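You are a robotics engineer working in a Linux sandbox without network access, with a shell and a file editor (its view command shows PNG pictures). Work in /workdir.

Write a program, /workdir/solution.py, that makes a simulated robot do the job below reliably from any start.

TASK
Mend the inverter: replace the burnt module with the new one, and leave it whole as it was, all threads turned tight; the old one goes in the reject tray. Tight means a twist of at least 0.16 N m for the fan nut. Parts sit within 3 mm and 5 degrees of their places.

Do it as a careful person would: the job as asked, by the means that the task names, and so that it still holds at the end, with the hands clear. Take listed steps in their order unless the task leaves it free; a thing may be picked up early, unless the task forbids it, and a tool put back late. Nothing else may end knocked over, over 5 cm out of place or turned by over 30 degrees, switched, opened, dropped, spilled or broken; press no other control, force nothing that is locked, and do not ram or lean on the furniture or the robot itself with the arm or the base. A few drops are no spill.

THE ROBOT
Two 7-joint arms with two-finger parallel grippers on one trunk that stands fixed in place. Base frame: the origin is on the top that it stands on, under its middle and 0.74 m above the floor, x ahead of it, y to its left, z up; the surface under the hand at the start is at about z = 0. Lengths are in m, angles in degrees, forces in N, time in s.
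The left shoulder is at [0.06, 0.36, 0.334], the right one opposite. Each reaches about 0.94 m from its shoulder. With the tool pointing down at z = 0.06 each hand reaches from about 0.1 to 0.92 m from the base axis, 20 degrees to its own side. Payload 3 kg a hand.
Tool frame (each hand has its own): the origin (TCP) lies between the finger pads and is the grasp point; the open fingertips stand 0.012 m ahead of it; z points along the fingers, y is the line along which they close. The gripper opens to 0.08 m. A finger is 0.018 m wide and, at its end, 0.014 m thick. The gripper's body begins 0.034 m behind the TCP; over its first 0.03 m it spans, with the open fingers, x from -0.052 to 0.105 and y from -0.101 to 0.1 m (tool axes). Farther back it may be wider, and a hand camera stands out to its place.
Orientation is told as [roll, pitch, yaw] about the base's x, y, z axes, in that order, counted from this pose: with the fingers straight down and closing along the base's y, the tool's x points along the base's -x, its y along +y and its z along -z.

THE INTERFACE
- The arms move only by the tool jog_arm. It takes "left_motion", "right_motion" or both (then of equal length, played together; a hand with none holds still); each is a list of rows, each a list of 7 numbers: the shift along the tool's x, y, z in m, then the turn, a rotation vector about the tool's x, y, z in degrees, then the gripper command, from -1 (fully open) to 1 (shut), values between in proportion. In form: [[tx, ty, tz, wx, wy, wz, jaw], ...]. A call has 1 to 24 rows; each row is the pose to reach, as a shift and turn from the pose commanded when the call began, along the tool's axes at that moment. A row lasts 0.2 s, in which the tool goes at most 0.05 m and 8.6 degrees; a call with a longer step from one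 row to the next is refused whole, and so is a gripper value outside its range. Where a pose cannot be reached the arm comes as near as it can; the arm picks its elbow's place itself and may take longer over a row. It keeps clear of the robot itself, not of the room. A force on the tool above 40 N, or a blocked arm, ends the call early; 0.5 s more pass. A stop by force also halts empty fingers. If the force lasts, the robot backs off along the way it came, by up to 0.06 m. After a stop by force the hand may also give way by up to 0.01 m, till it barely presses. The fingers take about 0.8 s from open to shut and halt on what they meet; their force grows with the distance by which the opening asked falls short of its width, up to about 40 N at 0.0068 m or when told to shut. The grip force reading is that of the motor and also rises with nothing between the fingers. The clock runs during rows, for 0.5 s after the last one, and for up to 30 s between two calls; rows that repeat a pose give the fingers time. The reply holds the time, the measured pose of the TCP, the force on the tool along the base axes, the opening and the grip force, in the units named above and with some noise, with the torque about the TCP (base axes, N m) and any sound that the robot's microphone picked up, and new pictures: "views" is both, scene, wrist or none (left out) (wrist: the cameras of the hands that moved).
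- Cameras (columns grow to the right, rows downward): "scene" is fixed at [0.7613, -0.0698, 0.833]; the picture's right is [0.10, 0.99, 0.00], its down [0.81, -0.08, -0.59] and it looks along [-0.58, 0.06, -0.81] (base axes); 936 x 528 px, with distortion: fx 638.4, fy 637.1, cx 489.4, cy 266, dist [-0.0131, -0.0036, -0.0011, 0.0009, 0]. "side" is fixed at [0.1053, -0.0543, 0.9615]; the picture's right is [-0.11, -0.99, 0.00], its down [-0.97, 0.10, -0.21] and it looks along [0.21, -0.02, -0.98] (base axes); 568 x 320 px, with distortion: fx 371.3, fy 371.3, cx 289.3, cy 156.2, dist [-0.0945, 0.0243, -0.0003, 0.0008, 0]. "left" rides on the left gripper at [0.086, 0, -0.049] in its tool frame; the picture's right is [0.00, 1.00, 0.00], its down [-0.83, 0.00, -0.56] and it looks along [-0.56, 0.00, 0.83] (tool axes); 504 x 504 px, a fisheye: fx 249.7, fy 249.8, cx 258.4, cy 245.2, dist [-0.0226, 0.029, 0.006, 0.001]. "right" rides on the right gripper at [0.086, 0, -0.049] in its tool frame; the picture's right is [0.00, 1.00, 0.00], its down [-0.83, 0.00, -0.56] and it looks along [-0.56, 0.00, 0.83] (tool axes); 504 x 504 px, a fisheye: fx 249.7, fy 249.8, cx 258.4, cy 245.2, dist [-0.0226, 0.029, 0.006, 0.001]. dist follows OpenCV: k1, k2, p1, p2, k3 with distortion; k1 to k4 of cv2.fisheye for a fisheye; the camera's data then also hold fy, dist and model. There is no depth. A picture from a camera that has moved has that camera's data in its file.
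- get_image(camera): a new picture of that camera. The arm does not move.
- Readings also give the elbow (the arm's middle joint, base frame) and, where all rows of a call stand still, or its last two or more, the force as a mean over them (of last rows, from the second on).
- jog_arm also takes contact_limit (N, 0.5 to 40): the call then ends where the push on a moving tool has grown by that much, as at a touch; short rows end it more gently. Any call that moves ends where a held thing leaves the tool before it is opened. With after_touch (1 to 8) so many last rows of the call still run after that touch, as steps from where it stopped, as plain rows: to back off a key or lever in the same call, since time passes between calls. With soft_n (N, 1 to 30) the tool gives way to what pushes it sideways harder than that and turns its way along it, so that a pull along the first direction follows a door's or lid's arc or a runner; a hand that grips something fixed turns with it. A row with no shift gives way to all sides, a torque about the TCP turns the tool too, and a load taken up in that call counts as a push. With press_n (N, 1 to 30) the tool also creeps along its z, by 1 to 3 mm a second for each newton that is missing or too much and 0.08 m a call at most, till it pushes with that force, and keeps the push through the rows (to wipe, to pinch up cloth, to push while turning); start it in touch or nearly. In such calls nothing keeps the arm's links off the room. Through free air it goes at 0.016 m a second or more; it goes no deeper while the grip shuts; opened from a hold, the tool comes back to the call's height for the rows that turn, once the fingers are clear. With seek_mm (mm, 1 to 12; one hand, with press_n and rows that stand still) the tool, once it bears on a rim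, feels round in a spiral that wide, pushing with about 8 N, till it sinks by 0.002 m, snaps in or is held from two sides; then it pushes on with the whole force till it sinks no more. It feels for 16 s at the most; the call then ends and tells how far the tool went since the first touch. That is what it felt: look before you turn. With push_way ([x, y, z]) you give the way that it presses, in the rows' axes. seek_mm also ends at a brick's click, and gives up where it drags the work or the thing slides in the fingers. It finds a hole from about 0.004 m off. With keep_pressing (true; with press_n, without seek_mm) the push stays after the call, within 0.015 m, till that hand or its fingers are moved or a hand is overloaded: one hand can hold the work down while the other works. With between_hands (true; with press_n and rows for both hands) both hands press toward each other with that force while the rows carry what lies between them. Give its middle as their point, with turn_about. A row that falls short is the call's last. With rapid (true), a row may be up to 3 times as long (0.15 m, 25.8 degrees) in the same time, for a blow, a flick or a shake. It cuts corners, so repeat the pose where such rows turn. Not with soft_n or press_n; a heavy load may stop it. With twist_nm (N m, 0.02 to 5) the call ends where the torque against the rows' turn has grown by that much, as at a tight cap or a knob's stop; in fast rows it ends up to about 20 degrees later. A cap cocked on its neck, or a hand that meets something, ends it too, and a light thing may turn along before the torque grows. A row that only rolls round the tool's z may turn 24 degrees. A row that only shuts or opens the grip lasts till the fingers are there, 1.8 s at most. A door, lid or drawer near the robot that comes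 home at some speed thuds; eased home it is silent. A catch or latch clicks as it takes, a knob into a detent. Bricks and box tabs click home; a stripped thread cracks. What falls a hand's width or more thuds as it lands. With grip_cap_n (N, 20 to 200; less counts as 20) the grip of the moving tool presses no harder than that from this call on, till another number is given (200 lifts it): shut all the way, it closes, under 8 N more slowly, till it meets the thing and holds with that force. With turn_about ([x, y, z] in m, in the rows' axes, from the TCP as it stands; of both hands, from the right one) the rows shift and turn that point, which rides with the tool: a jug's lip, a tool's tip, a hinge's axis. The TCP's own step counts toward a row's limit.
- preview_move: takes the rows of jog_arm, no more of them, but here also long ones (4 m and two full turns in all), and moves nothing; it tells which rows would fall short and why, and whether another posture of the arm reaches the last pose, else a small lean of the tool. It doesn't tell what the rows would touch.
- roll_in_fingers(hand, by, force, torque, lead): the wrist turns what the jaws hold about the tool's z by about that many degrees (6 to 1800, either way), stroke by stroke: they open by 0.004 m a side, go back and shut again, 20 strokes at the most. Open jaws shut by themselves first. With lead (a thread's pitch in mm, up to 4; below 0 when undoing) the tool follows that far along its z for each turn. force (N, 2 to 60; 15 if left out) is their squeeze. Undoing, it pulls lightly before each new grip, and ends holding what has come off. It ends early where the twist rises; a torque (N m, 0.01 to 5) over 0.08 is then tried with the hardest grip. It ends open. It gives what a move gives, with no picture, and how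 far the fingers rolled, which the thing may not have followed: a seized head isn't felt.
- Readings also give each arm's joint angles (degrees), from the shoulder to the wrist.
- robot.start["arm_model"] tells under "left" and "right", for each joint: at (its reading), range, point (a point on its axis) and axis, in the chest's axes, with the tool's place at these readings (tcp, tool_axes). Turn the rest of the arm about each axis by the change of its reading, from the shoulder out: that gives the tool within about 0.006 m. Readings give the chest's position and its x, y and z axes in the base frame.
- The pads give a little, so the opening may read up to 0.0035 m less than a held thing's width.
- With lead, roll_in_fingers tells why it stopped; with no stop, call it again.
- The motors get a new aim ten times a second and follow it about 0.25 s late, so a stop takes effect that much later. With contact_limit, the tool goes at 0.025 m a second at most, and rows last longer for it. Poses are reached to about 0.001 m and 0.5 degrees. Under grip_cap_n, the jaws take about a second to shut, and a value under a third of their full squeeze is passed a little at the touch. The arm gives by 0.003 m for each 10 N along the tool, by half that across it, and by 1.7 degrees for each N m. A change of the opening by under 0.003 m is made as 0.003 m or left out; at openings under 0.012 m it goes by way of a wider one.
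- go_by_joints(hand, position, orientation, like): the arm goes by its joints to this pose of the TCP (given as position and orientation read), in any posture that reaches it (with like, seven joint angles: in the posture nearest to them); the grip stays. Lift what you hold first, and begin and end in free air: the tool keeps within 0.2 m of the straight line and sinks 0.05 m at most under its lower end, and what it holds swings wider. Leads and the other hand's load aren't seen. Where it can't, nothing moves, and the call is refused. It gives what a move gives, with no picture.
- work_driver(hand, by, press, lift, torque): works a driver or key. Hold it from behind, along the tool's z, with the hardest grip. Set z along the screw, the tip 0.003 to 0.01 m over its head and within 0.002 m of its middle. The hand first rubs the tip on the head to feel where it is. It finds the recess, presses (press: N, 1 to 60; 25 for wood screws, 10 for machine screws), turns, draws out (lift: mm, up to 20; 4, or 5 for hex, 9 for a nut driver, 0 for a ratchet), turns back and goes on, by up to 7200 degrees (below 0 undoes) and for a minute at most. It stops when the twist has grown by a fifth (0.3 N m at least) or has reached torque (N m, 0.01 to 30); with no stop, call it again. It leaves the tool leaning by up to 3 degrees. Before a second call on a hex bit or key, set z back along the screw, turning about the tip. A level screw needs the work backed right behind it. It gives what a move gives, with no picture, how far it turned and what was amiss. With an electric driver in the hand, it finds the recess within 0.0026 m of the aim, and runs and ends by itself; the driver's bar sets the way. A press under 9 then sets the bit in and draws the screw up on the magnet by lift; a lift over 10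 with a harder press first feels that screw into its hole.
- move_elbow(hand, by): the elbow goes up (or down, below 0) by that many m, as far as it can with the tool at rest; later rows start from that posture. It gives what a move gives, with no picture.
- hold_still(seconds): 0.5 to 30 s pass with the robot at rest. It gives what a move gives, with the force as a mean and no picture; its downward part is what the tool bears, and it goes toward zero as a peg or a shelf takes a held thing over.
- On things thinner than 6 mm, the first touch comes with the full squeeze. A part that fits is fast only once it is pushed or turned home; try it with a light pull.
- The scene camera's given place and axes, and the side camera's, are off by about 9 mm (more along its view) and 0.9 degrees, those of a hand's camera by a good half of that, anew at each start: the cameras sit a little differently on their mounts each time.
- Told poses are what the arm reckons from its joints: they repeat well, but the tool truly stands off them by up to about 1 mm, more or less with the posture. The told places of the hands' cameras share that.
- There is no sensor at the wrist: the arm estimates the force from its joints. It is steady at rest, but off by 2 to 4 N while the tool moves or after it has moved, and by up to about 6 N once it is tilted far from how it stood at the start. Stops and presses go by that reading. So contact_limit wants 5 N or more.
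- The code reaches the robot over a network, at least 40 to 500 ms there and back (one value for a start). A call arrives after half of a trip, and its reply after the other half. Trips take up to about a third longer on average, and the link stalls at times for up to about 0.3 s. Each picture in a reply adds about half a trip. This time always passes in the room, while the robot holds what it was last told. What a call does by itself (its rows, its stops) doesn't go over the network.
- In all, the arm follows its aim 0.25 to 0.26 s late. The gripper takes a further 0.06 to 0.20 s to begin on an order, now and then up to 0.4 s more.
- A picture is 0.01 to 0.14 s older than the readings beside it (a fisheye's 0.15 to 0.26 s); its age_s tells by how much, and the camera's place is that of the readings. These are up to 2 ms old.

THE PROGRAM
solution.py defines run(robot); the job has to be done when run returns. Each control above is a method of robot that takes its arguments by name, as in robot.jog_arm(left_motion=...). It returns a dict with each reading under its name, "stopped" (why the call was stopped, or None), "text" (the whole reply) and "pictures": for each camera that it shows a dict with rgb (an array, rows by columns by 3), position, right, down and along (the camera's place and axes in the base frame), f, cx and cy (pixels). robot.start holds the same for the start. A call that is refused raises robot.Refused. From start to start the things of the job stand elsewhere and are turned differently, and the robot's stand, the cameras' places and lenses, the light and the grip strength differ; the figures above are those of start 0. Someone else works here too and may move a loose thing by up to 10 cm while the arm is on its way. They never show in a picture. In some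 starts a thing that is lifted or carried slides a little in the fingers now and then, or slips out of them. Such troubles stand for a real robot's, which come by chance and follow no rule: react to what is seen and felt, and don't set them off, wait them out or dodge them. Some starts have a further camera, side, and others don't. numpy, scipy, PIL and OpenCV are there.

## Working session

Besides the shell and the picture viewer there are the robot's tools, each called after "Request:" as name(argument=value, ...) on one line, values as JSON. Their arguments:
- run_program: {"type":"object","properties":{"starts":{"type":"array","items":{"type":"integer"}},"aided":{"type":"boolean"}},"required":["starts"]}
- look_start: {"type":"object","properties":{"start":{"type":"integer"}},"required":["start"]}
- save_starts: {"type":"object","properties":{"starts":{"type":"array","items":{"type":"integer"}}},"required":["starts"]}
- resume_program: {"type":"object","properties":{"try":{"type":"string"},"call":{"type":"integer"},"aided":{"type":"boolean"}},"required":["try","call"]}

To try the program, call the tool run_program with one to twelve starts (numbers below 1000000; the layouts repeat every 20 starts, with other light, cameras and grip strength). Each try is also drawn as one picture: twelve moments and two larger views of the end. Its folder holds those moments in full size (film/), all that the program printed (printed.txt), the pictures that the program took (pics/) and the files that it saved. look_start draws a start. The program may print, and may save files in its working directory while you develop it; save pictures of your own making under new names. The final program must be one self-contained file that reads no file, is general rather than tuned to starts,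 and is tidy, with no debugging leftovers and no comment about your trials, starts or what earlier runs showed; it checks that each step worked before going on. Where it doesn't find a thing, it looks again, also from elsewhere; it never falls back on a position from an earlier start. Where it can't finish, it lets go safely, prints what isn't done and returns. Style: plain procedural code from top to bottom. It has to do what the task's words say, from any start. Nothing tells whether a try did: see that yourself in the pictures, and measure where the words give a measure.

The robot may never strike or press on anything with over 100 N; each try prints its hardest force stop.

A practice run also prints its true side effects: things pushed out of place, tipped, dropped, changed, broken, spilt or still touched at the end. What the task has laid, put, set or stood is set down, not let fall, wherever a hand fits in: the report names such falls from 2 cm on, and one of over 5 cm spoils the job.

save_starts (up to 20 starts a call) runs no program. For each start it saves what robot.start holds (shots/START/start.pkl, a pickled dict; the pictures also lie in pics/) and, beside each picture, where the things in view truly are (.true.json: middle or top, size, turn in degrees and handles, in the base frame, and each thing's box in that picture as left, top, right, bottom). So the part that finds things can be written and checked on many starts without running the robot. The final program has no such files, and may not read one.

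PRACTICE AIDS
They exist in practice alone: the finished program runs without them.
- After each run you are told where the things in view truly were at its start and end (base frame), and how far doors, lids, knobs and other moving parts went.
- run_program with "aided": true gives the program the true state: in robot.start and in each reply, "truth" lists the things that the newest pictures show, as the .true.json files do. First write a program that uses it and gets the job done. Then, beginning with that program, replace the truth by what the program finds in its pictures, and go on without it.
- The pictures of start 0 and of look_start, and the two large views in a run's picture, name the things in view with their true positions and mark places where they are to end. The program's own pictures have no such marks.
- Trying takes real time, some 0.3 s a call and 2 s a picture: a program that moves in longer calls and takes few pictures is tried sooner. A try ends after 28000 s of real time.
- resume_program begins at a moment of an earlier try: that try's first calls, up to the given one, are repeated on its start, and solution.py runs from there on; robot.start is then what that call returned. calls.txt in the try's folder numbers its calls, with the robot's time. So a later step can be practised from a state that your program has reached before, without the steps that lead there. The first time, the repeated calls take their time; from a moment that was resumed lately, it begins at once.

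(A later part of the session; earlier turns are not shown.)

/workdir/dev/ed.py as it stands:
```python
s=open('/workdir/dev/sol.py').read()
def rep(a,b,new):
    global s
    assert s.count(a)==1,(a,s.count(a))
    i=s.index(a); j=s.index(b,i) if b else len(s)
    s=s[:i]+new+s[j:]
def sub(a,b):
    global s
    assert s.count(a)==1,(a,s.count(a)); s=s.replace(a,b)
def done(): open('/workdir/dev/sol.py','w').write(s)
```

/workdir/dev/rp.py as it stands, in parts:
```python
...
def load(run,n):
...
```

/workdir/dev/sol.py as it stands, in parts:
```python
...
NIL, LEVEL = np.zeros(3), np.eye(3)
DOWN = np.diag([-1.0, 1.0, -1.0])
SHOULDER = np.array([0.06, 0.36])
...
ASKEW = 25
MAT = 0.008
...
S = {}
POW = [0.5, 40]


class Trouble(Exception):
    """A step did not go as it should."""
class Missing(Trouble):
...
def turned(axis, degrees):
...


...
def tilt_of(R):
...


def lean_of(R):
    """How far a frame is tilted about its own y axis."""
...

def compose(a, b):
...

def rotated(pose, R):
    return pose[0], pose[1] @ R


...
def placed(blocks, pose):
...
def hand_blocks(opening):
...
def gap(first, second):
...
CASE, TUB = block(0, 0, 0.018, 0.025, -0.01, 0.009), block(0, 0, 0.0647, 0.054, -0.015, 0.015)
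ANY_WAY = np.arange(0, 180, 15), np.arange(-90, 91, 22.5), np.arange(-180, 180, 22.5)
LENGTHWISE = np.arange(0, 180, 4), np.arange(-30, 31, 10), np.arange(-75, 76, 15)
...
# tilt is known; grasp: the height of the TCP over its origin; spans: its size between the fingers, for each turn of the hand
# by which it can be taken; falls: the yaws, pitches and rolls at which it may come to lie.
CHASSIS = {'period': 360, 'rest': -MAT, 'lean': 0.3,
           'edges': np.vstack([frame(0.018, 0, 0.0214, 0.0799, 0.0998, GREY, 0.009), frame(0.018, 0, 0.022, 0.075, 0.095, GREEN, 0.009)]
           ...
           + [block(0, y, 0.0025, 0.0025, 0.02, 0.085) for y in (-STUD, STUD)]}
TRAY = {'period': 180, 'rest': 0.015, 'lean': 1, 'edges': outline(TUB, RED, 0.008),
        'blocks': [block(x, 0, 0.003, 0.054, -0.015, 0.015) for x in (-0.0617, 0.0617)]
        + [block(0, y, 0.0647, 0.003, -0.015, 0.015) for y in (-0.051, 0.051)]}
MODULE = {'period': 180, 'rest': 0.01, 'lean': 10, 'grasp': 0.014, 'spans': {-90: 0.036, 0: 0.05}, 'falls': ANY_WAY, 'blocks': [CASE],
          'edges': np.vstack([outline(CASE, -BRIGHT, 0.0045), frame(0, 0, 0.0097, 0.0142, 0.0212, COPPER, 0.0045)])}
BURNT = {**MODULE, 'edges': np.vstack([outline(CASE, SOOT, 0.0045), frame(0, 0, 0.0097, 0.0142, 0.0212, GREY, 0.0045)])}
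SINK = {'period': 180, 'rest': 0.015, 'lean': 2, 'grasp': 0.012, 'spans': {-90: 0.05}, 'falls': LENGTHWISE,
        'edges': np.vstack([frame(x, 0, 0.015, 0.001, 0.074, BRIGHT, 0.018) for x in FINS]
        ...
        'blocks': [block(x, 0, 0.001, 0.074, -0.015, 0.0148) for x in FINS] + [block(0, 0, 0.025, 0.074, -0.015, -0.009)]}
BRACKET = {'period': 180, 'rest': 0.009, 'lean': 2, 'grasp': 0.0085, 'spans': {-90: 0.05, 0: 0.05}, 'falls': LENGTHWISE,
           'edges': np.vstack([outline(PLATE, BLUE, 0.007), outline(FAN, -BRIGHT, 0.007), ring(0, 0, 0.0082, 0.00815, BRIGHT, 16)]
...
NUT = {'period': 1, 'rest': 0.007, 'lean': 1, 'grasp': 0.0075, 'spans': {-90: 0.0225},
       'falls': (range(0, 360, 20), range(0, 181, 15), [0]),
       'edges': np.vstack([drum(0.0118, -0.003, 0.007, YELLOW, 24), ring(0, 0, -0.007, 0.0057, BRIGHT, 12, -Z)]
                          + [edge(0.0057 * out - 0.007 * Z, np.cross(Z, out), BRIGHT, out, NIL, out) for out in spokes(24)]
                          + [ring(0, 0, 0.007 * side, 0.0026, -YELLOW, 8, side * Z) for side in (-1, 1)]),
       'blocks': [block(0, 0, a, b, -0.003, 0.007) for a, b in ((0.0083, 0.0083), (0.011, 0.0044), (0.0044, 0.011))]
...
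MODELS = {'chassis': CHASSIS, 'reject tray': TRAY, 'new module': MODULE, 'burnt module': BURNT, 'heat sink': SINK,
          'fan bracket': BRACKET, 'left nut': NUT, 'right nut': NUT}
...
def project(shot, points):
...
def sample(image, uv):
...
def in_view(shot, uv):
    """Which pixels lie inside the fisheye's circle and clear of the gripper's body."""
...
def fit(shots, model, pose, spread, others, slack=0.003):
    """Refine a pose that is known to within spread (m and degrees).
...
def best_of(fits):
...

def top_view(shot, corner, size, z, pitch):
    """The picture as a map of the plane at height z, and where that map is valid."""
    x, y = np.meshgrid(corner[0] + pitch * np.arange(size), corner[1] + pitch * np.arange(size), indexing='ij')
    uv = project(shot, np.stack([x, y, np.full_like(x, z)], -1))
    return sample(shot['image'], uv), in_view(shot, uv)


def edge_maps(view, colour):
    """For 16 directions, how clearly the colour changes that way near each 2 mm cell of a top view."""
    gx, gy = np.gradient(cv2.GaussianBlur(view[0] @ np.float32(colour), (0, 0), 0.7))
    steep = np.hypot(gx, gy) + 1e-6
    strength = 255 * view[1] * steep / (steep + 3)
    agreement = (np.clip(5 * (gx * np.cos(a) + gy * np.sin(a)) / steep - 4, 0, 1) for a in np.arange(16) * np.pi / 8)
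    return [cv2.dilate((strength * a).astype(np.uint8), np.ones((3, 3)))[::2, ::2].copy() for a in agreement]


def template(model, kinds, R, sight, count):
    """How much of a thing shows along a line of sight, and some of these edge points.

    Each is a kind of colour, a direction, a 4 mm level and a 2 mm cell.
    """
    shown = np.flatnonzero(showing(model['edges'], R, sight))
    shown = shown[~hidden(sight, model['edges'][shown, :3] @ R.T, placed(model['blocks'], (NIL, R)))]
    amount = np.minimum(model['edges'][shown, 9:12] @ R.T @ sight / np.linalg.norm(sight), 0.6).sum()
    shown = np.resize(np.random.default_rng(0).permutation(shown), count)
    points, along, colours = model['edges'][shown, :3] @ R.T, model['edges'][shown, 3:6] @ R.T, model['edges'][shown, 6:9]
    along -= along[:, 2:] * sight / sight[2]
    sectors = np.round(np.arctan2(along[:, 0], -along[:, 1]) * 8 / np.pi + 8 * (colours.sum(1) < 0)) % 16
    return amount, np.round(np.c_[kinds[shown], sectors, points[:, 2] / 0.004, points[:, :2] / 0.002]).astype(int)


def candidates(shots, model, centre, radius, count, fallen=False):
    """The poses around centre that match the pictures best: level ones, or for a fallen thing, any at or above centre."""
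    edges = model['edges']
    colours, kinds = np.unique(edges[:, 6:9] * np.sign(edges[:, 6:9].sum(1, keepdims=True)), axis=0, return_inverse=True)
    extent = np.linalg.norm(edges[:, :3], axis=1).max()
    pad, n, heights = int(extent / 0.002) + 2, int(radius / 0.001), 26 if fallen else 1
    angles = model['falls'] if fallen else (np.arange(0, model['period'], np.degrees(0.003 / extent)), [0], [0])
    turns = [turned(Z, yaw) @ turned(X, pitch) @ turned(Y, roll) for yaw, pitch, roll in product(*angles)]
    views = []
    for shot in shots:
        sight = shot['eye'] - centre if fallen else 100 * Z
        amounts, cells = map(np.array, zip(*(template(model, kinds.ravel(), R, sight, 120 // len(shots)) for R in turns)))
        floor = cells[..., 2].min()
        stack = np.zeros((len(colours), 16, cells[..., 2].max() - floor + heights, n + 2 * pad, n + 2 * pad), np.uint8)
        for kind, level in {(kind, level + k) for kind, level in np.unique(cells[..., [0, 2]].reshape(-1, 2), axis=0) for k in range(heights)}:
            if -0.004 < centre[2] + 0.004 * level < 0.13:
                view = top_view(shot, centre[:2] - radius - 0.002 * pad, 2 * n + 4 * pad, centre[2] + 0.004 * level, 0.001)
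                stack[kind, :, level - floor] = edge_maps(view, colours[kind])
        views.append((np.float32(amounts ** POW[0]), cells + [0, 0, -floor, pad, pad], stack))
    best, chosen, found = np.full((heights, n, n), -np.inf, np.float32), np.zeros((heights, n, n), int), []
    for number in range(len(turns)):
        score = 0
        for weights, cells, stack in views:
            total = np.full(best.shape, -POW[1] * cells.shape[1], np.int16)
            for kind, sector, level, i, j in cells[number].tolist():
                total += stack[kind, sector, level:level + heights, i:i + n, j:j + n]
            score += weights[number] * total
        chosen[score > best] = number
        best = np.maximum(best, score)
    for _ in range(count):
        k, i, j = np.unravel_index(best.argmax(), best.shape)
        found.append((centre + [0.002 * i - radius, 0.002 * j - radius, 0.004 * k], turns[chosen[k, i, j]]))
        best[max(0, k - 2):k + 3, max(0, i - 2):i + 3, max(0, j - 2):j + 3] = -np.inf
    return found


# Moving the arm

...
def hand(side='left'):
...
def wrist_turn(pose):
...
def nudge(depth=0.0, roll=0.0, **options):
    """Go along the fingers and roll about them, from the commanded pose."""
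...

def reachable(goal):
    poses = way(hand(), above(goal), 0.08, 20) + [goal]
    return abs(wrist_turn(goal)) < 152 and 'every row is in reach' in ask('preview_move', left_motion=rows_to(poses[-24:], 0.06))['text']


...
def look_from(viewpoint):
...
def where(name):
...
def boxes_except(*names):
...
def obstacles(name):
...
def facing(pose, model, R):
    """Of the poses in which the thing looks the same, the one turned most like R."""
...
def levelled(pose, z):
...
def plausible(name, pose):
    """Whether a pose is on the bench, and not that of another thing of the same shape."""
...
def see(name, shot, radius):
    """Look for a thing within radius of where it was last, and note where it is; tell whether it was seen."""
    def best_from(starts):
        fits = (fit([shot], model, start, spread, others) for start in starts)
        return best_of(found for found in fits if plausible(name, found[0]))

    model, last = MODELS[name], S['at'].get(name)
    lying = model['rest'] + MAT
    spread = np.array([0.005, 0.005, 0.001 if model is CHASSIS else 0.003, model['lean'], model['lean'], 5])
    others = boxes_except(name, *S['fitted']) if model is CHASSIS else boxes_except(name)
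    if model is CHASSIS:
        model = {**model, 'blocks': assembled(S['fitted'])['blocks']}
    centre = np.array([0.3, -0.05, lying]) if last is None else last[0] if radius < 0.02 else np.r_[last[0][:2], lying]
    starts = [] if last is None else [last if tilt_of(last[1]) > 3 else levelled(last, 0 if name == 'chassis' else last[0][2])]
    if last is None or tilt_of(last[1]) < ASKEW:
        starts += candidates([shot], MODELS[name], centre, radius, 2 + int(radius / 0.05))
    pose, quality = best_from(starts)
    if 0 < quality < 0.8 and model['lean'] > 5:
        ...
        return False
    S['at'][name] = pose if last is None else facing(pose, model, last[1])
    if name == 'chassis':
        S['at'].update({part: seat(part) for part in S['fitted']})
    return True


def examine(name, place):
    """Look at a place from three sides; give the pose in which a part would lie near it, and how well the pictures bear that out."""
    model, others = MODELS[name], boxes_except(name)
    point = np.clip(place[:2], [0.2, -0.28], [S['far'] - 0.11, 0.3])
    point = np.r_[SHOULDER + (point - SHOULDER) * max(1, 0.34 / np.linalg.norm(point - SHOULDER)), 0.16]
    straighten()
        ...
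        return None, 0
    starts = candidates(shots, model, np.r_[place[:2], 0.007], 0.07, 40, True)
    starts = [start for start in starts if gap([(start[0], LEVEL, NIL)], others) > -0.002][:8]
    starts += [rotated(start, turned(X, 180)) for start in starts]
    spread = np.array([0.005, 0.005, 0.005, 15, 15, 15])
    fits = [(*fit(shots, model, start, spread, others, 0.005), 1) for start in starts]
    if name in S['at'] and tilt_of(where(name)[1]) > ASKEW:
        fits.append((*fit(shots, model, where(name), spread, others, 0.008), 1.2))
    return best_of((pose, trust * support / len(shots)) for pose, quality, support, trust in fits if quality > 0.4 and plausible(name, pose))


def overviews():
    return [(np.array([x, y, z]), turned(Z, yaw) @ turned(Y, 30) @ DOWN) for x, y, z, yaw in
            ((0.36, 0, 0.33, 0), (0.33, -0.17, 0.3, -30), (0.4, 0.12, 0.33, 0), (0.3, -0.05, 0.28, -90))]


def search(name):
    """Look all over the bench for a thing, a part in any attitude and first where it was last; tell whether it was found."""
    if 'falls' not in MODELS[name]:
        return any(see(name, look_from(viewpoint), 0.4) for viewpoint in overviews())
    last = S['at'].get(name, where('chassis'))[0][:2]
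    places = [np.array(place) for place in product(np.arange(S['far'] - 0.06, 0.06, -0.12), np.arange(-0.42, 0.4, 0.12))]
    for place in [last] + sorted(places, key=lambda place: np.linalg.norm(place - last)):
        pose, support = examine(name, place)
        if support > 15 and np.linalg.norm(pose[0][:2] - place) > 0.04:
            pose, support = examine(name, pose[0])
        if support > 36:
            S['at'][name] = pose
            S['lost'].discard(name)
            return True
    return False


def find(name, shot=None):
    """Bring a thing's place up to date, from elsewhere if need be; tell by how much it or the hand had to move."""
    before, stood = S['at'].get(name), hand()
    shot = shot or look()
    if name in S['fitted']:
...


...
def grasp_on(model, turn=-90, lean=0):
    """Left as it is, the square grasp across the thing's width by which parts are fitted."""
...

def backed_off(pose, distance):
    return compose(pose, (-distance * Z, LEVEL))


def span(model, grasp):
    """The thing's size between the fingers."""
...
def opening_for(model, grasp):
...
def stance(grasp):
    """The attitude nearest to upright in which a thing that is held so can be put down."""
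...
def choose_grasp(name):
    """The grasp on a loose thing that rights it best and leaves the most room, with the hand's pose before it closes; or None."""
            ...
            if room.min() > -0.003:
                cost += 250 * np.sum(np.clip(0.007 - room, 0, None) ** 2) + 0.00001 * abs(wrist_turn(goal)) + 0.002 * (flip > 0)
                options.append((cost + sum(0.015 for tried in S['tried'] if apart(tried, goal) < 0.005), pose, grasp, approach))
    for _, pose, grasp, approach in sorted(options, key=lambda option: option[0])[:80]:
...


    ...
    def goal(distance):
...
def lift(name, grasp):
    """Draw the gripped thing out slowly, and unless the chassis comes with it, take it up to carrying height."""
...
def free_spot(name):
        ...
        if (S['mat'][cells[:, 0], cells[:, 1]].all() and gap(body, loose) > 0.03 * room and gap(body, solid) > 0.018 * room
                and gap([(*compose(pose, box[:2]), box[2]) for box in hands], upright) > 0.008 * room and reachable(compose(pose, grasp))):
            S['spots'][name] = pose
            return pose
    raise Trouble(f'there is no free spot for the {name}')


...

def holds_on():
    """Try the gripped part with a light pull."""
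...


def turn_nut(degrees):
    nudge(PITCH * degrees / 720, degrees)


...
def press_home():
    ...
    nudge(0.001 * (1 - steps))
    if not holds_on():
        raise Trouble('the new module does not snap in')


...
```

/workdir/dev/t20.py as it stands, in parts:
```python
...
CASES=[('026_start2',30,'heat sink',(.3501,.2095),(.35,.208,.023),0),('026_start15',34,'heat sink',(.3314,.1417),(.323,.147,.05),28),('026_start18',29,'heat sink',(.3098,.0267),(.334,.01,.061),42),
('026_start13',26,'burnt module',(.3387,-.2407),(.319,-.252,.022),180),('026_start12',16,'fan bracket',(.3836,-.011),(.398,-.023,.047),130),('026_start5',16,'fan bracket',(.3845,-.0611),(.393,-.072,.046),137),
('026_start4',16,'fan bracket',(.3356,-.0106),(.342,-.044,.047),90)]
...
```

```bash
cd /workdir/dev; cat > e1.py <<'EOF'
from ed import *
sub("POW = [0.5, 40]\n", "")
sub("np.float32(amounts ** POW[0])", "np.float32(np.sqrt(amounts))")
sub("-POW[1] * cells.shape[1]", "-40 * cells.shape[1]")
sub('''def reachable(goal):
''', '''def cramped(pose):
    """By how much the wrist would be too near to the shoulder for the elbow to fold."""
    return max(0, 0.305 - np.linalg.norm(backed_off(pose, 0.21)[0][:2] - SHOULDER))


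def reachable(goal):
''')
sub('''def backed_off(pose, distance):
    return compose(pose, (-distance * Z, LEVEL))


''', '')
sub('''def rotated(pose, R):''', '''def backed_off(pose, distance):
    return compose(pose, (-distance * Z, LEVEL))


def rotated(pose, R):''')
sub('''                cost += 250 * np.sum(np.clip(0.007 - room, 0, None) ** 2) + 0.00001 * abs(wrist_turn(goal)) + 0.002 * (flip > 0)
''', '''                cost += 250 * np.sum(np.clip(0.007 - room, 0, None) ** 2) + 1.5 * cramped(goal)
                cost += 0.00001 * abs(wrist_turn(goal)) + 0.002 * (flip > 0)
''')
sub('''                and gap([(*compose(pose, box[:2]), box[2]) for box in hands], upright) > 0.008 * room and reachable(compose(pose, grasp))):
''', '''                and gap([(*compose(pose, box[:2]), box[2]) for box in hands], upright) > 0.008 * room
                and not any(cramped(compose(pose, way_held)) for way_held in (grasp, again)) and reachable(compose(pose, grasp))):
''')
rep('''    starts = candidates(shots, model, np.r_[place[:2], 0.007]''', "def overviews", '''    starts = candidates(shots, model, np.r_[place[:2], 0.007], 0.07, 40, True)
    starts = [start for start in starts if gap([(start[0], LEVEL, NIL)], others) > -0.002][:8]
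    pose, support = best_from(starts + [rotated(start, turned(X, 180)) for start in starts])
    for _ in range(2 if pose else 0):
        hops = [(NIL, turned(axis, angle)) for axis in (X, Y) for angle in (-35, -16, 16, 35)]
        hops += [(shift * axis, LEVEL) for axis in (X, Y) for shift in (-0.012, -0.005, 0.005, 0.012)]
        pose, support = best_of([(pose, support), best_from(compose(pose, hop) for hop in hops)])
    if name in S['at']:
        known, backing = best_from([where(name)])
        if 1.2 * backing > support:
            return known, backing
    return pose, support


''')
sub('''    model, others = MODELS[name], boxes_except(name)
    point = np.clip(place[:2]''', '''    def best_from(starts):
        fits = (fit(shots, model, start, np.array([0.005, 0.005, 0.005, 15, 15, 15]), others, 0.006) for start in starts)
        return best_of((pose, support / len(shots)) for pose, quality, support in fits if quality > 0.35 and plausible(name, pose))

    model, others = MODELS[name], boxes_except(name)
    point = np.clip(place[:2]''')
rep("def holds_on():", "def turn_nut", '''def holds_on(play=0.001):
    """Try the gripped part with a light pull; tell whether it gives by less than play."""
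    height = hand()[0][2]
    nudge(-0.003)
    lifted = hand()[0][2] - height
    nudge(0.003)
    return lifted < play


''')
sub('''    if not holds_on():
        raise Trouble('the new module does not snap in')''', '''    if not holds_on(0.0016):
        raise Trouble('the new module does not snap in')''')
sub('''    if not holds_on():
        lift(name, grasp_on(NUT))''', '''    if not holds_on(0.0023):
        lift(name, grasp_on(NUT))''')
done()
EOF
python3 e1.py; cat > t23.py <<'EOF'
from t20 import *
sol.straighten=lambda:None
for run,n,name,place,p,tilt in [CASES[int(k)] for k in sys.argv[1]]:
    shots=[load(run,n+k) for k in range(3)]; it=iter(shots); sol.look_from=lambda v:next(it)
    t0=time.time(); pose,sup=examine(name,np.array(place))
    out=''
    if pose:
        S['at'][name]=pose; S['lost'].discard(name); S['tried']=[]; ch=choose_grasp(name); out='none'
        if ch:
            g,a=ch; goal=compose(where(name),a); M=goal[1]@DOWN
            out='lean %.0f roll %.0f wrist %.0f rel %.0f tcp z %.1f stance %.0f room %.1f'%(lean_of(M),np.degrees(np.arcsin(M[2,1])),wrist_turn(goal),lean_of(g[1]@DOWN),goal[0][2]*1e3,tilt_of(stance(g)),1e3*gap(placed(hand_blocks(opening_for(MODELS[name],g)),goal),obstacles(name)))
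    print(run,name,tilt,pose and np.round((pose[0]-p)*1e3),pose and Rot.from_matrix(pose[1]).as_euler('ZXY',degrees=True).round(),round(sup),'%.0fs'%(time.time()-t0),out,flush=True)
EOF
(timeout 570 python3 t23.py 0123456 > /tmp/a.txt 2>&1 &  timeout 570 python3 t16.py true > /tmp/b.txt 2>&1; wait); cut -c1-190 /tmp/a.txt /tmp/b.txt
```

```text
026_start2 heat sink 0 [-0.  0.  0.] [45.  0. -0.] 287 125s lean 0 roll 0 wrist 27 rel -0 tcp z 35.2 stance 0 room 11.4
026_start15 heat sink 28 [ 0. -1. -0.] [ 20. -15. -25.] 286 146s lean -0 roll 4 wrist 20 rel 16 tcp z 61.9 stance 0 room 8.6
026_start18 heat sink 42 [-0. -0.  0.] [178.  -8. -41.] 142 137s lean 11 roll -20 wrist 10 rel -0 tcp z 72.4 stance 0 room 2.5
026_start13 burnt module 180 [-0.  0. -0.] [ 123.   -2. -178.] 41 53s none
13 new module 0 [-0. -0.  1.] 2 137 60s 0.1s 0.7s lean -1 roll -2 wrist -149 rel -0 tcp z 32.5 stance 0 room 9.2 spot [0.45  0.19  0.018]
13 left nut 0 [-0. -0. -0.] 0 90 19s 0.5s 0.2s lean 0 roll 0 wrist -17 rel -0 tcp z 97.3 stance 0 room 4.9 spot [0.26  0.04  0.015]
13 right nut 0 [-0.  0.  0.] 0 80 19s 0.3s 1.8s lean -15 roll 0 wrist 135 rel -15 tcp z 36.3 stance 0 room -1.4 spot [ 0.26  -0.03   0.015]
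13 fan bracket 5 [ 0. -0.  0.] 5 146 210s 0.1s 0.2s lean -5 roll -0 wrist 5 rel -0 tcp z 99.6 stance 0 room 9.5 spot [ 0.42  -0.15   0.017]
14 left nut 0 [-0. -0. -0.] 1 83 18s 0.4s 0.1s lean 1 roll 0 wrist -16 rel -0 tcp z 22.3 stance 0 room -0.1 spot [ 0.21  -0.01   0.015]
14 right nut 90 [-0. -1.  0.] 91 52 21s 0.2s 1.4s lean -0 roll -0 wrist 56 rel 91 tcp z 26.9 stance 43 room 4.9 spot [ 0.24  -0.14   0.018]
14 fan bracket 53 [ 0. -0.  0.] 53 121 169s 0.1s 1.5s lean 30 roll 4 wrist 101 rel -23 tcp z 82.5 stance 0 room 1.7 spot [ 0.41  -0.2    0.017]
```

```bash
cd /workdir/dev; cat > /tmp/b.py <<'EOF'
import numpy as np,time,cv2
st=np.random.randint(0,7,(16,46,152,152),np.uint8); n=70;H=26;W=152
c=np.c_[np.random.randint(0,16,4000),np.random.randint(0,19,4000),np.random.randint(0,80,(4000,2))].tolist()
for dt in (np.uint16,np.int16,np.uint8):
    t=np.zeros((H,n,n),dt); t0=time.process_time()
    for s,l,i,j in c: t+=st[s,l:l+H,i:i+n,j:j+n]
    print(dt,(time.process_time()-t0)/4000*1e6)
f=st.reshape(16,46,-1); t=np.zeros((H,n*W),np.uint8); t0=time.process_time()
for s,l,i,j in c: t+=f[s,l:l+H,i*W+j:i*W+j+n*W]
print('flat',(time.process_time()-t0)/4000*1e6)
f=np.ascontiguousarray(st.transpose(0,2,3,1)).reshape(16,152,-1); t=np.zeros((n,n*46),np.uint8); t0=time.process_time()
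for s,l,i,j in c: t+=f[s,i:i+n,j*46+l:j*46+l+n*46]
print('flat2',(time.process_time()-t0)/4000*1e6)
t0=time.process_time()
for s,l,i,j in c: cv2.add(t,f[s,i:i+n,j*46+l:j*46+l+n*46],t)
print('cv',(time.process_time()-t0)/4000*1e6)
t=np.zeros((H,n,n),np.int16); b=np.zeros((H,n,n),np.float32); ch=np.zeros((H,n,n),int); t0=time.process_time()
for k in range(300):
    sc=0
    for q in range(3): sc+=np.float32(1.5)*t
    ch[sc>b]=k; b=np.maximum(b,sc)
print('post',(time.process_time()-t0)/300*1e6)
EOF
python3 /tmp/b.py; uptime; ps aux --sort=-%cpu | head -5 | cut -c1-150
```

```text
<class 'numpy.uint16'> 373.29216600000007
<class 'numpy.int16'> 396.4009045
<class 'numpy.uint8'> 236.39896174999998
flat 150.35249275000018
flat2 114.95503125000006
cv 107.62306224999985
post 1405.5673499999996
 17:41:22 up 10:54,  0 users,  load average: 1.24, 1.73, 1.36
USER       PID %CPU %MEM    VSZ   RSS TTY      STAT START   TIME COMMAND
agent     7461 33.3  0.1   7112  4208 ?        R    17:41   0:00 ps aux --sort=-%cpu
root      3397  1.1  0.0      0     0 ?        I    10:19   4:57 [kdamond.0]
root         1  0.6  0.3  66304 13600 ?        S<Ll 06:46   3:58 /process_api --firecracker-init --addr 0.0.0.0:2024 --max-ws-buffer-size 32768 --bloc
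```

```bash
cd /workdir/dev; cp sol.py /tmp/sol_pre.py; cat > e1.py <<'EOF'
from ed import *
rep("def top_view(", "def template(", '''def top_view(shot, corner, size, z, pitch):
    """The picture as a map of the plane at height z, and where that map is valid."""
    x, y = np.meshgrid(corner[0] + pitch * np.arange(size), corner[1] + pitch * np.arange(size), indexing='ij')
    uv = project(shot, np.stack([x, y, np.full_like(x, z)], -1))
    return sample(shot['image'], uv), in_view(shot, uv)


def edge_maps(view, colour):
    """For 16 directions, how clearly (0 to 6) the colour changes that way near each 2 mm cell of a top view, row after row."""
    gx, gy = np.gradient(cv2.GaussianBlur(view[0] @ np.float32(colour), (0, 0), 0.7))
    steep = np.hypot(gx, gy) + 1e-6
    strength = 6.9 * view[1] * steep / (steep + 3)
    agreement = (np.clip(5 * (gx * np.cos(a) + gy * np.sin(a)) / steep - 4, 0, 1) for a in np.arange(16) * np.pi / 8)
    return [cv2.dilate((strength * a).astype(np.uint8), np.ones((3, 3)))[::2, ::2].flatten() for a in agreement]


''')
rep("def candidates(", "# Moving the arm", '''def candidates(shots, model, centre, radius, count, fallen=False):
    """The poses around centre that match the pictures best: level ones, or for a fallen thing, any at or above centre."""
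    edges = model['edges']
    colours, kinds = np.unique(edges[:, 6:9] * np.sign(edges[:, 6:9].sum(1, keepdims=True)), axis=0, return_inverse=True)
    extent = np.linalg.norm(edges[:, :3], axis=1).max()
    pad, n, heights, votes = int(extent / 0.002) + 2, int(radius / 0.001), 26 if fallen else 1, 120 // len(shots)
    angles = model['falls'] if fallen else (np.arange(0, model['period'], np.degrees(0.003 / extent)), [0], [0])
    turns = [turned(Z, yaw) @ turned(X, pitch) @ turned(Y, roll) for yaw, pitch, roll in product(*angles)]
    side, views = n + 2 * pad, []
    for shot in shots:
        sight = shot['eye'] - centre if fallen else 100 * Z
        amounts, cells = map(np.array, zip(*(template(model, kinds.ravel(), R, sight, votes) for R in turns)))
        floor, used = cells[..., 2].min(), np.unique(cells[..., [0, 2]].reshape(-1, 2), axis=0)
        stack = np.zeros((len(colours), 16, cells[..., 2].max() - floor + heights, side * side), np.uint8)
        for kind, level in {(kind, level + k) for kind, level in used for k in range(heights)}:
            if -0.004 < centre[2] + 0.004 * level < 0.13:
                view = top_view(shot, centre[:2] - radius - 0.002 * pad, 2 * side, centre[2] + 0.004 * level, 0.001)
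                stack[kind, :, level - floor] = edge_maps(view, colours[kind])
        views.append((np.float32(np.sqrt(amounts)), cells + [0, 0, -floor, pad, pad], stack))
    best, chosen, found = np.full((heights, n, n), -np.inf, np.float32), np.zeros((heights, n, n), int), []
    for number in range(len(turns)):
        score = 0
        for weights, cells, stack in views:
            total = np.zeros((heights, n * side), np.min_scalar_type(6 * votes))
            for kind, sector, level, i, j in cells[number].tolist():
                total += stack[kind, sector, level:level + heights, i * side + j:(i + n) * side + j]
            score += weights[number] * (total.reshape(heights, n, side)[..., :n] - np.float32(votes))
        chosen[score > best] = number
        best = np.maximum(best, score)
    for _ in range(count):
        k, i, j = np.unravel_index(best.argmax(), best.shape)
        found.append((centre + [0.002 * i - radius, 0.002 * j - radius, 0.004 * k], turns[chosen[k, i, j]]))
        best[max(0, k - 2):k + 3, max(0, i - 2):i + 3, max(0, j - 2):j + 3] = -np.inf
    return found


''')
done()
EOF
python3 e1.py; cat t14.py t18.py; timeout 500 python3 t23.py 0123456
```

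```text
# regression: redo the first see / inhand after each shot
from rp import *
import re,collections
for run in sys.argv[1:]:
    L=open('/workdir/runs/%s/log.txt'%run).read().split('\n'); st=collections.defaultdict(list)
    for i,l in enumerate(L):
        if not l.startswith('  shot'): continue
        n=int(l.split()[1]); s=None
        for m in L[i+1:i+6]:
            g=re.match(r'  see (.*?) (0\.\d+) (True|False) \[([\d.]*)',m); h=re.match(r'  inhand (.*?) (True|False) \[([\d.]*)',m)
            if not (g or h): break
            if n<=4: break
            s=s or load(run,n); Q.clear(); t0=time.time()
            if g: name,ok0,q0=g[1],g[3]=='True',float(g[4] or 0); ok=see(name,s,float(g[2]))
            else: name,ok0,q0=h[1],h[2]=='True',float(h[3]); ok=see_in_hand(s)
            tn={'chassis': 'inverter chassis', 'heat sink': 'finned heat sink', 'left nut': 'fan nut', 'right nut': 'fan nut'}.get(name,name)
            pose=where(name); c=[t for t in truth(tn) if 'centre' in t]
            if ok!=ok0: print('  differ',n,name,ok0,q0,ok,max(Q))
            if ok and ok0 and c:
                p=pose[0]+(pose[1]@[.018,0,.047] if name=='chassis' else 0); e=min((p-t['centre'] for t in c),key=np.linalg.norm)*1e3
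                e0=np.array(eval(re.search(r'err (\[.*?\])',m)[1]))
                st[tn+(' hand' if h else '')].append((np.linalg.norm(e0),np.linalg.norm(e),q0,max(Q),time.time()-t0))
    print(run)
    for k,v in st.items(): v=np.array(v); print('  %-22s n%d err old %.2f/%.1f new %.2f/%.1f  q old %.2f/%.2f new %.2f/%.2f t%.1f'%(k,len(v),v[:,0].mean(),v[:,0].max(),v[:,1].mean(),v[:,1].max(),v[:,2].mean(),v[:,2].min(),v[:,3].mean(),v[:,3].min(),v[:,4].mean()))
# replay all see / inhand calls of given names; report errors incl. tilt
from rp import *
import re,collections
names=sys.argv[1].split(','); st=collections.defaultdict(list)
TN={'chassis': 'inverter chassis', 'heat sink': 'finned heat sink', 'left nut': 'fan nut', 'right nut': 'fan nut'}
for run in sys.argv[2:]:
    L=open('/workdir/runs/%s/log.txt'%run).read().split('\n')
    for i,l in enumerate(L):
        if "!! check_seated" in l: break
        if not l.startswith('  shot'): continue
        n=int(l.split()[1]); s=None
        if n<=5: continue
        for m in L[i+1:i+7]:
            if m.startswith('>> check'): continue
            g=re.match(r'  see (.*?) (0\.\d+) (True|False) \[([\d.]*)',m); h=re.match(r'  inhand (.*?) (True|False) \[([\d.]*)',m)
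            if not (g or h): break
            name=(g or h)[1]
            if name not in names: continue
            s=s or load(run,n); Q.clear()
            if g: ok0,q0=g[3]=='True',float(g[4] or 0); ok=see(name,s,float(g[2]))
            else: ok0,q0=h[2]=='True',float(h[3]); ok=see_in_hand(s)
            pose=where(name); c=[t for t in truth(TN.get(name,name)) if 'centre' in t]
            if ok!=ok0: print('  differ',run,n,name,bool(h),ok0,q0,ok,max(Q))
            if ok and c:
                p=pose[0]+(pose[1]@[.018,0,.047] if name=='chassis' else 0); t=min(c,key=lambda t:np.linalg.norm(p-t['centre'])); e=np.linalg.norm(p-t['centre'])*1e3; et=abs(tilt_of(pose[1])-t['tilt'])
                if e>2.2 or et>4: print('  bad',run,n,name,bool(h),'e %.1f tilt %.1f/%d q %.2f'%(e,tilt_of(pose[1]),t['tilt'],max(Q)))
                st[name+(' hand' if h else '')].append((e,et,q0,max(Q)))
for k,v in st.items(): v=np.array(v); print('  %-22s n%d err %.2f/%.1f tilt %.2f/%.1f q old %.2f/%.2f new %.2f/%.2f'%(k,len(v),v[:,0].mean(),v[:,0].max(),v[:,1].mean(),v[:,1].max(),v[:,2].mean(),v[:,2].min(),v[:,3].mean(),v[:,3].min()))
026_start2 heat sink 0 [-0.  0.  0.] [45.  0. -0.] 287 87s lean 0 roll 0 wrist 27 rel -0 tcp z 35.2 stance 0 room 11.4
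026_start15 heat sink 28 [ 0. -1. -0.] [ 20. -15. -25.] 286 118s lean -0 roll 4 wrist 20 rel 16 tcp z 61.9 stance 0 room 8.6
026_start18 heat sink 42 [-0. -0.  0.] [178.  -8. -41.] 142 121s lean 11 roll -20 wrist 10 rel -0 tcp z 72.4 stance 0 room 2.5
026_start13 burnt module 180 [-0.  0. -0.] [ 123.   -2. -178.] 41 51s none
```

```bash
cd /workdir/dev; timeout 500 python3 -m cProfile -s tottime t23.py 0 2>&1 | head -24 | cut -c1-150; python3 /tmp/b.py; free -m
```

```text
026_start2 heat sink 0 [-0.  0.  0.] [45.  0. -0.] 287 199s lean 0 roll 0 wrist 27 rel -0 tcp z 35.2 stance 0 room 11.4
         2624390 function calls (2608053 primitive calls) in 204.944 seconds

   Ordered by: internal time

   ncalls  tottime  percall  cumtime  percall filename:lineno(function)
        1  127.602  127.602  188.595  188.595 sol.py:334(candidates)
    10395   10.205    0.001   32.364    0.003 sol.py:319(template)
     1683    7.652    0.005    9.125    0.005 sol.py:315(<genexpr>)
    11277    6.486    0.001   12.120    0.001 sol.py:241(hidden)
   105112    5.612    0.000    5.612    0.000 {method 'reduce' of 'numpy.ufunc' objects}
     3933    4.511    0.001    6.985    0.002 sol.py:222(project)
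       99    2.615    0.026   14.084    0.142 sol.py:310(edge_maps)
    16917    2.383    0.000    2.383    0.000 {built-in method numpy.zeros}
     2313    2.176    0.001    2.176    0.001 {remap}
    13422    1.926    0.000    2.495    0.000 _index_tricks_impl.py:344(__getitem__)
    10396    1.902    0.000    2.140    0.000 _ufunc_config.py:472(inner)
      981    1.686    0.002    2.428    0.002 sol.py:235(in_view)
    34037    1.516    0.000    2.611    0.000 _linalg.py:2623(norm)
    11277    1.495    0.000    3.809    0.000 sol.py:250(showing)
      882    1.342    0.002    8.903    0.010 sol.py:255(match)
     3933    1.327    0.000    1.634    0.000 _polynomial_impl.py:711(polyval)
     1694    1.281    0.001    1.281    0.001 _methods.py:98(_clip)
    17293    1.188    0.000    1.188    0.000 {method 'astype' of 'numpy.ndarray' objects}
<class 'numpy.uint16'> 561.50818425
<class 'numpy.int16'> 445.32336000000004
<class 'numpy.uint8'> 362.03588149999996
flat 212.59086199999987
flat2 189.63201500000014
cv 171.05131124999983
post 3117.4081766666654
               total        used        free      shared  buff/cache   available
Mem:            3984         317        3613          13         296        3667
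Swap:              0           0           0
```

```bash
cd /workdir/dev; cat > e1.py <<'EOF'
from ed import *
rep("def search(name):", "def find(", '''def search(name):
    """Look for a thing from other places; tell whether it was found.

    A part is sought in any attitude, outwards from where it was last; a large thing also shows in a view of the whole bench.
    """
    model, last = MODELS[name], S['at'].get(name, where('chassis'))
    places = [np.array([x, y, 0]) for x, y in product(np.arange(S['far'] - 0.06, 0.06, -0.12), np.arange(-0.42, 0.4, 0.12))]
    for distance, place in sorted(((np.hypot(*(place - last[0])[:2]), place) for place in [last[0]] + places), key=lambda p: p[0]):
        if distance >= model['strays']:
            S['at'][name] = levelled(last, last[0][2])
            return any(see(name, look_from(viewpoint), 0.4) for viewpoint in overviews())
        pose, support = examine(name, place)
        if support > 15 and np.hypot(*(pose[0] - place)[:2]) > 0.04:
            pose, support = examine(name, pose[0])
        if support > 36:
            S['at'][name] = pose
            return True
    return False


''')
done()
EOF
grep -n "search(" sol.py
```

```text
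638:def search(name):
664:        if not search(name):
1018:    if name in S['fitted'] or name in S['lost'] and search(name) and where(name)[0][2] > 0.05 and choose_grasp(name):
```

```bash
cd /workdir/dev; cat > e1.py <<'EOF'
from ed import *
rep("def search(name):", "def find(", '''def search(name):
    """Look for a thing from other places; tell whether it was found.

    A part is sought in any attitude, outwards from where it was last; a large thing also shows in a view of the whole bench.
    """
    strays, last = MODELS[name]['strays'], S['at'].get(name, where('chassis'))[0][:2]
    places = [np.array(place) for place in product(np.arange(S['far'] - 0.06, 0.06, -0.12), np.arange(-0.42, 0.4, 0.12))]
    for place in sorted([last] + places, key=lambda place: np.linalg.norm(place - last)):
        if np.linalg.norm(place - last) < strays:
            pose, support = examine(name, place)
            if support > 15 and np.linalg.norm(pose[0][:2] - place) > 0.04:
                pose, support = examine(name, pose[0])
            if support > 36:
                S['at'][name] = pose
                S['lost'].discard(name)
                return True
    return strays < 1 and any(see(name, look_from(viewpoint), 0.4) for viewpoint in overviews())


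''')
sub("    if last is None or tilt_of(last[1]) < ASKEW:\n", "    if last is None or tilt_of(last[1]) < ASKEW or radius > 0.2:\n")
sub('''    S['at'][name] = pose if last is None else facing(pose, model, last[1])
''', '''    S['at'][name] = pose if last is None else facing(pose, model, last[1])
    S['lost'].discard(name)
''')
sub("# by which it can be taken; falls: the yaws, pitches and rolls at which it may come to lie.", "# by which it can be taken; falls: the yaws, pitches and rolls at which it may come to lie; strays: how far from where it fell.")
sub("CHASSIS = {'period': 360, 'rest': -MAT, 'lean': 0.3,", "CHASSIS = {'period': 360, 'rest': -MAT, 'lean': 0.3, 'strays': 0,")
sub("TRAY = {'period': 180, 'rest': 0.015, 'lean': 1, 'edges'", "TRAY = {'period': 180, 'rest': 0.015, 'lean': 1, 'strays': 0, 'edges'")
sub("'falls': ANY_WAY, 'blocks': [CASE],\n          'edges'", "'falls': ANY_WAY, 'strays': 1,\n          'blocks': [CASE],\n          'edges'")
sub("'spans': {-90: 0.05}, 'falls': LENGTHWISE,", "'spans': {-90: 0.05}, 'falls': LENGTHWISE, 'strays': 0.12,")
sub("'spans': {-90: 0.05, 0: 0.05}, 'falls': LENGTHWISE,", "'spans': {-90: 0.05, 0: 0.05}, 'falls': LENGTHWISE, 'strays': 0.12,")
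sub("'falls': (range(0, 360, 20), range(0, 181, 15), [0]),", "'falls': (range(0, 360, 20), range(0, 181, 15), [0]), 'strays': 1,")
done()
EOF
python3 e1.py; (timeout 570 python3 t14.py 025_start0 025_start12 > /tmp/a.txt 2>&1 &  timeout 570 python3 t10.py > /tmp/b.txt 2>&1; wait); cut -c1-250 /tmp/a.txt /tmp/b.txt
```

```text
025_start0
  inverter chassis       n52 err old 0.52/0.9 new 0.52/1.0  q old 0.91/0.81 new 0.91/0.81 t1.6
  reject tray            n4 err old 2.22/3.4 new 2.36/3.4  q old 0.94/0.89 new 0.95/0.89 t1.3
  new module             n10 err old 1.00/2.0 new 1.18/2.7  q old 0.96/0.83 new 0.96/0.85 t0.4
  fan nut                n38 err old 0.62/1.4 new 0.61/1.4  q old 0.96/0.86 new 0.96/0.86 t0.1
  fan nut hand           n6 err old 0.99/1.6 new 0.98/1.6  q old 0.76/0.69 new 0.76/0.69 t0.2
  fan bracket            n8 err old 0.67/1.6 new 0.67/1.6  q old 0.91/0.78 new 0.91/0.78 t0.3
  fan bracket hand       n3 err old 0.62/0.7 new 0.61/0.7  q old 0.71/0.68 new 0.71/0.68 t0.2
  finned heat sink       n8 err old 0.68/0.9 new 0.70/0.9  q old 0.98/0.95 new 0.98/0.95 t0.4
  finned heat sink hand  n3 err old 0.81/1.0 new 0.82/1.0  q old 0.89/0.85 new 0.89/0.85 t0.4
  burnt module hand      n1 err old 1.30/1.3 new 1.30/1.3  q old 0.56/0.56 new 0.56/0.56 t0.7
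  burnt module           n2 err old 0.75/0.9 new 0.77/0.9  q old 0.84/0.80 new 0.84/0.80 t0.3
  new module hand        n3 err old 0.85/1.1 new 0.83/1.0  q old 0.95/0.89 new 0.95/0.89 t0.1
  differ 5 new module True 1.0 False 0.5
025_start12
  inverter chassis       n14 err old 0.65/1.1 new 0.66/1.1  q old 0.89/0.85 new 0.89/0.85 t1.2
  reject tray            n2 err old 2.42/3.5 new 3.27/5.2  q old 0.95/0.92 new 0.96/0.92 t1.8
  fan nut                n8 err old 1.01/2.6 new 0.99/2.5  q old 0.94/0.83 new 0.94/0.83 t0.1
  fan nut hand           n2 err old 0.80/1.3 new 0.81/1.3  q old 0.67/0.56 new 0.67/0.56 t0.2
  new module             n9 err old 1.06/2.5 new 1.05/2.4  q old 0.93/0.82 new 0.93/0.82 t0.2
  fan bracket            n3 err old 0.68/0.9 new 0.66/0.8  q old 0.89/0.88 new 0.89/0.88 t0.3
  fan bracket hand       n1 err old 0.68/0.7 new 0.73/0.7  q old 0.71/0.71 new 0.71/0.71 t0.4
  finned heat sink       n3 err old 1.20/1.6 new 1.22/1.6  q old 0.98/0.98 new 0.98/0.98 t0.4
  finned heat sink hand  n1 err old 0.64/0.6 new 0.60/0.6  q old 0.90/0.90 new 0.90/0.90 t0.5
  burnt module hand      n1 err old 1.54/1.5 new 1.54/1.5  q old 0.53/0.53 new 0.53/0.53 t0.1
  burnt module           n1 err old 0.73/0.7 new 0.72/0.7  q old 0.86/0.86 new 0.86/0.86 t0.1
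  new module hand        n8 err old 1.24/2.4 new 1.48/3.2  q old 0.78/0.71 new 0.77/0.68 t0.2
0 [0.304 0.045] ['[0.06 0.2 ] 0', '[ 0.11 -0.19] 0', '[-0.09 -0.  ] 90', '[-0.09 -0.07] 90'] ['regrasp l15 w1 r4', '->[ 0.02 -0.18]', 'T l-0 w-23 r13', 'T l-0 w11 r4', 'T l-0 w110 r1', 'T l-0 w114 r1'] 11.0s
1 [ 0.354 -0.055] ['[-0.   0.2] 0', '[ 0.11 -0.2 ] 0', '[-0.09  0.13] 0', '[-0.09 -0.06] 90'] ['regrasp l15 w-60 r7', '->[ 0.02 -0.18]', 'T l-0 w-8 r13', 'T l-0 w12 r4', 'T l-0 w10 r1', 'T l-0 w112 r1'] 9.6s
2 [0.254 0.045] ['[0.1  0.16] 45', '[ 0.11 -0.19] 0', '[ 0.01 -0.16] -45', '[ 0.15 -0.  ] 90'] ['regrasp l0 w-68 r6', '->[ 0.12 -0.34]', 'T l-0 w27 r12', 'T l-0 w15 r4', 'T l-0 w-23 r1', 'T l-0 w88 r1'] 12.4s
3 [0.304 0.045] ['[0.06 0.2 ] 0', '[ 0.11 -0.19] 0', '[-0.09  0.03] 90', '[-0.1  -0.12] 0'] ['T l-0 w117 r5', 'T l-0 w-23 r13', 'T l-0 w11 r4', 'T l-0 w108 r1', 'T l-0 w27 r1'] 4.5s
4 [0.304 0.045] ['[0.06 0.2 ] 0', '[ 0.11 -0.19] 0', '[-0.09  0.02] 90', '[-0.1  -0.13] 0'] ['T l-0 w-21 r10', 'T l-0 w-23 r13', 'T l-0 w11 r4', 'T l-0 w108 r1', 'T l-0 w28 r1'] 4.6s
5 [ 0.354 -0.005] ['[-0.   0.2] 0', '[ 0.11 -0.2 ] 0', '[-0.11  0.06] 45', '[0.09 0.14] 0'] ['T l-0 w-24 r10', 'T l-0 w-15 r13', 'T l-0 w9 r4', 'T l-0 w60 r1', 'T l-0 w-14 r1'] 7.3s
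6 [0.254 0.045] ['[0.1  0.16] 45', '[ 0.11 -0.19] 0', '[ 0.01 -0.16] -45', '[ 0.15 -0.  ] 90'] ['T l3 w-109 r10', 'T l-0 w27 r12', 'T l-0 w15 r4', 'T l-0 w-23 r1', 'T l-0 w88 r1'] 9.5s
7 [ 0.354 -0.005] ['[-0.   0.2] 0', '[ 0.11 -0.2 ] 0', '[-0.09 -0.01] 90', '[-0.11  0.06] 45'] ['T l-11 w130 r9', 'T l-0 w-15 r13', 'T l-0 w9 r4', 'T l-0 w107 r1', 'T l-0 w60 r1'] 10.5s
8 [0.254 0.045] ['[0.1  0.16] 45', '[ 0.11 -0.19] 0', '[ 0.01 -0.16] -45', '[ 0.15 -0.  ] 90'] ['T l-0 w-60 r10', 'T l-0 w27 r12', 'T l-0 w15 r4', 'T l-0 w-23 r1', 'T l-0 w88 r1'] 15.6s
9 [0.304 0.045] ['[0.06 0.2 ] 0', '[ 0.11 -0.19] 0', '[-0.09 -0.  ] 90', '[-0.09 -0.07] 90'] ['regrasp l15 w-17 r6', '->[ 0.02 -0.18]', 'T l-0 w-23 r13', 'T l-0 w11 r4', 'T l-0 w110 r1', 'T l-0 w114 r1'] 13.3s
10 [0.254 0.045] ['[0.1  0.16] 45', '[ 0.11 -0.19] 0', '[-0.1  -0.13] 0', '[ 0.01 -0.16] -45'] ['regrasp l30 w93 r2', '->[ 0.13 -0.32]', 'T l-0 w27 r12', 'T l-0 w15 r4', 'T l-0 w34 r1', 'T l-0 w-23 r1'] 20.5s
11 [0.304 0.045] ['[0.06 0.2 ] 0', '[ 0.11 -0.19] 0', '[-0.09 -0.  ] 90', '[-0.09 -0.07] 90'] ['regrasp l15 w4 r11', '->[ 0.02 -0.18]', 'T l-0 w-23 r13', 'T l-0 w11 r4', 'T l-0 w110 r1', 'T l-0 w114 r1'] 8.6s
12 [0.354 0.045] ['[0.01 0.2 ] 0', '[ 0.11 -0.19] 0', '[-0.09 -0.  ] 90', '[-0.09  0.06] 90'] ['T l8 w-120 r6', 'T l-0 w-23 r13', 'T l-0 w7 r4', 'T l-0 w103 r1', 'T l-0 w96 r1'] 7.2s
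13 [0.354 0.045] ['[0.01 0.2 ] 0', '[ 0.11 -0.19] 0', '[-0.09 -0.  ] 90', '[-0.09  0.06] 90'] ['T l-0 w2 r10', 'T l-0 w-23 r13', 'T l-0 w7 r4', 'T l-0 w103 r1', 'T l-0 w96 r1'] 5.9s
14 [ 0.304 -0.005] ['[0.04 0.2 ] 0', '[ 0.11 -0.2 ] 0', '[-0.09 -0.01] 90', '[-0.11  0.06] 45'] ['T l8 w-107 r7', 'T l-0 w-14 r13', 'T l-0 w13 r4', 'T l-0 w113 r1', 'T l-0 w67 r1'] 12.3s
15 [0.304 0.045] ['[0.06 0.2 ] 0', '[ 0.11 -0.19] 0', '[-0.09 -0.  ] 90', '[-0.09 -0.07] 90'] ['T l-0 w107 r10', 'T l-0 w-23 r13', 'T l-0 w11 r4', 'T l-0 w110 r1', 'T l-0 w114 r1'] 11.6s
16 [ 0.354 -0.005] ['[-0.   0.2] 0', '[ 0.11 -0.2 ] 0', '[-0.09 -0.01] 90', '[-0.11  0.06] 45'] ['T l-0 w27 r7', 'T l-0 w-15 r13', 'T l-0 w9 r4', 'T l-0 w107 r1', 'T l-0 w60 r1'] 9.6s
17 [ 0.254 -0.055] ['[0.05 0.2 ] 0', '[ 0.11 -0.2 ] 0', '[-0.09 -0.03] 90', '[-0.09 -0.09] 90'] ['T l-0 w105 r10', 'T l-0 w-2 r13', 'T l-0 w19 r4', 'T l-0 w122 r1', 'T l-0 w124 r1'] 11.8s
18 [ 0.304 -0.005] ['[0.04 0.2 ] 0', '[ 0.11 -0.2 ] 0', '[-0.09 -0.01] 90', '[-0.11  0.06] 45'] ['T l11 w-68 r9', 'T l-0 w-14 r13', 'T l-0 w13 r4', 'T l-0 w113 r1', 'T l-0 w67 r1'] 8.3s
19 [ 0.254 -0.005] ['[0.09 0.2 ] 0', '[ 0.11 -0.2 ] 0', '[-0.09 -0.08] 90', '[ 0.01 -0.16] -45'] ['T l-0 w-17 r10', 'T l-0 w-14 r13', 'T l-0 w17 r4', 'T l-0 w122 r1', 'T l-0 w-21 r1'] 9.8s
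```

```bash
cd /workdir; cp dev/sol.py dev/sol_027.py; cat dev/sol.py dev/wrap.py > solution.py; python3 -c "import solution"; rm -f log.txt
```

```text
(no output)
```

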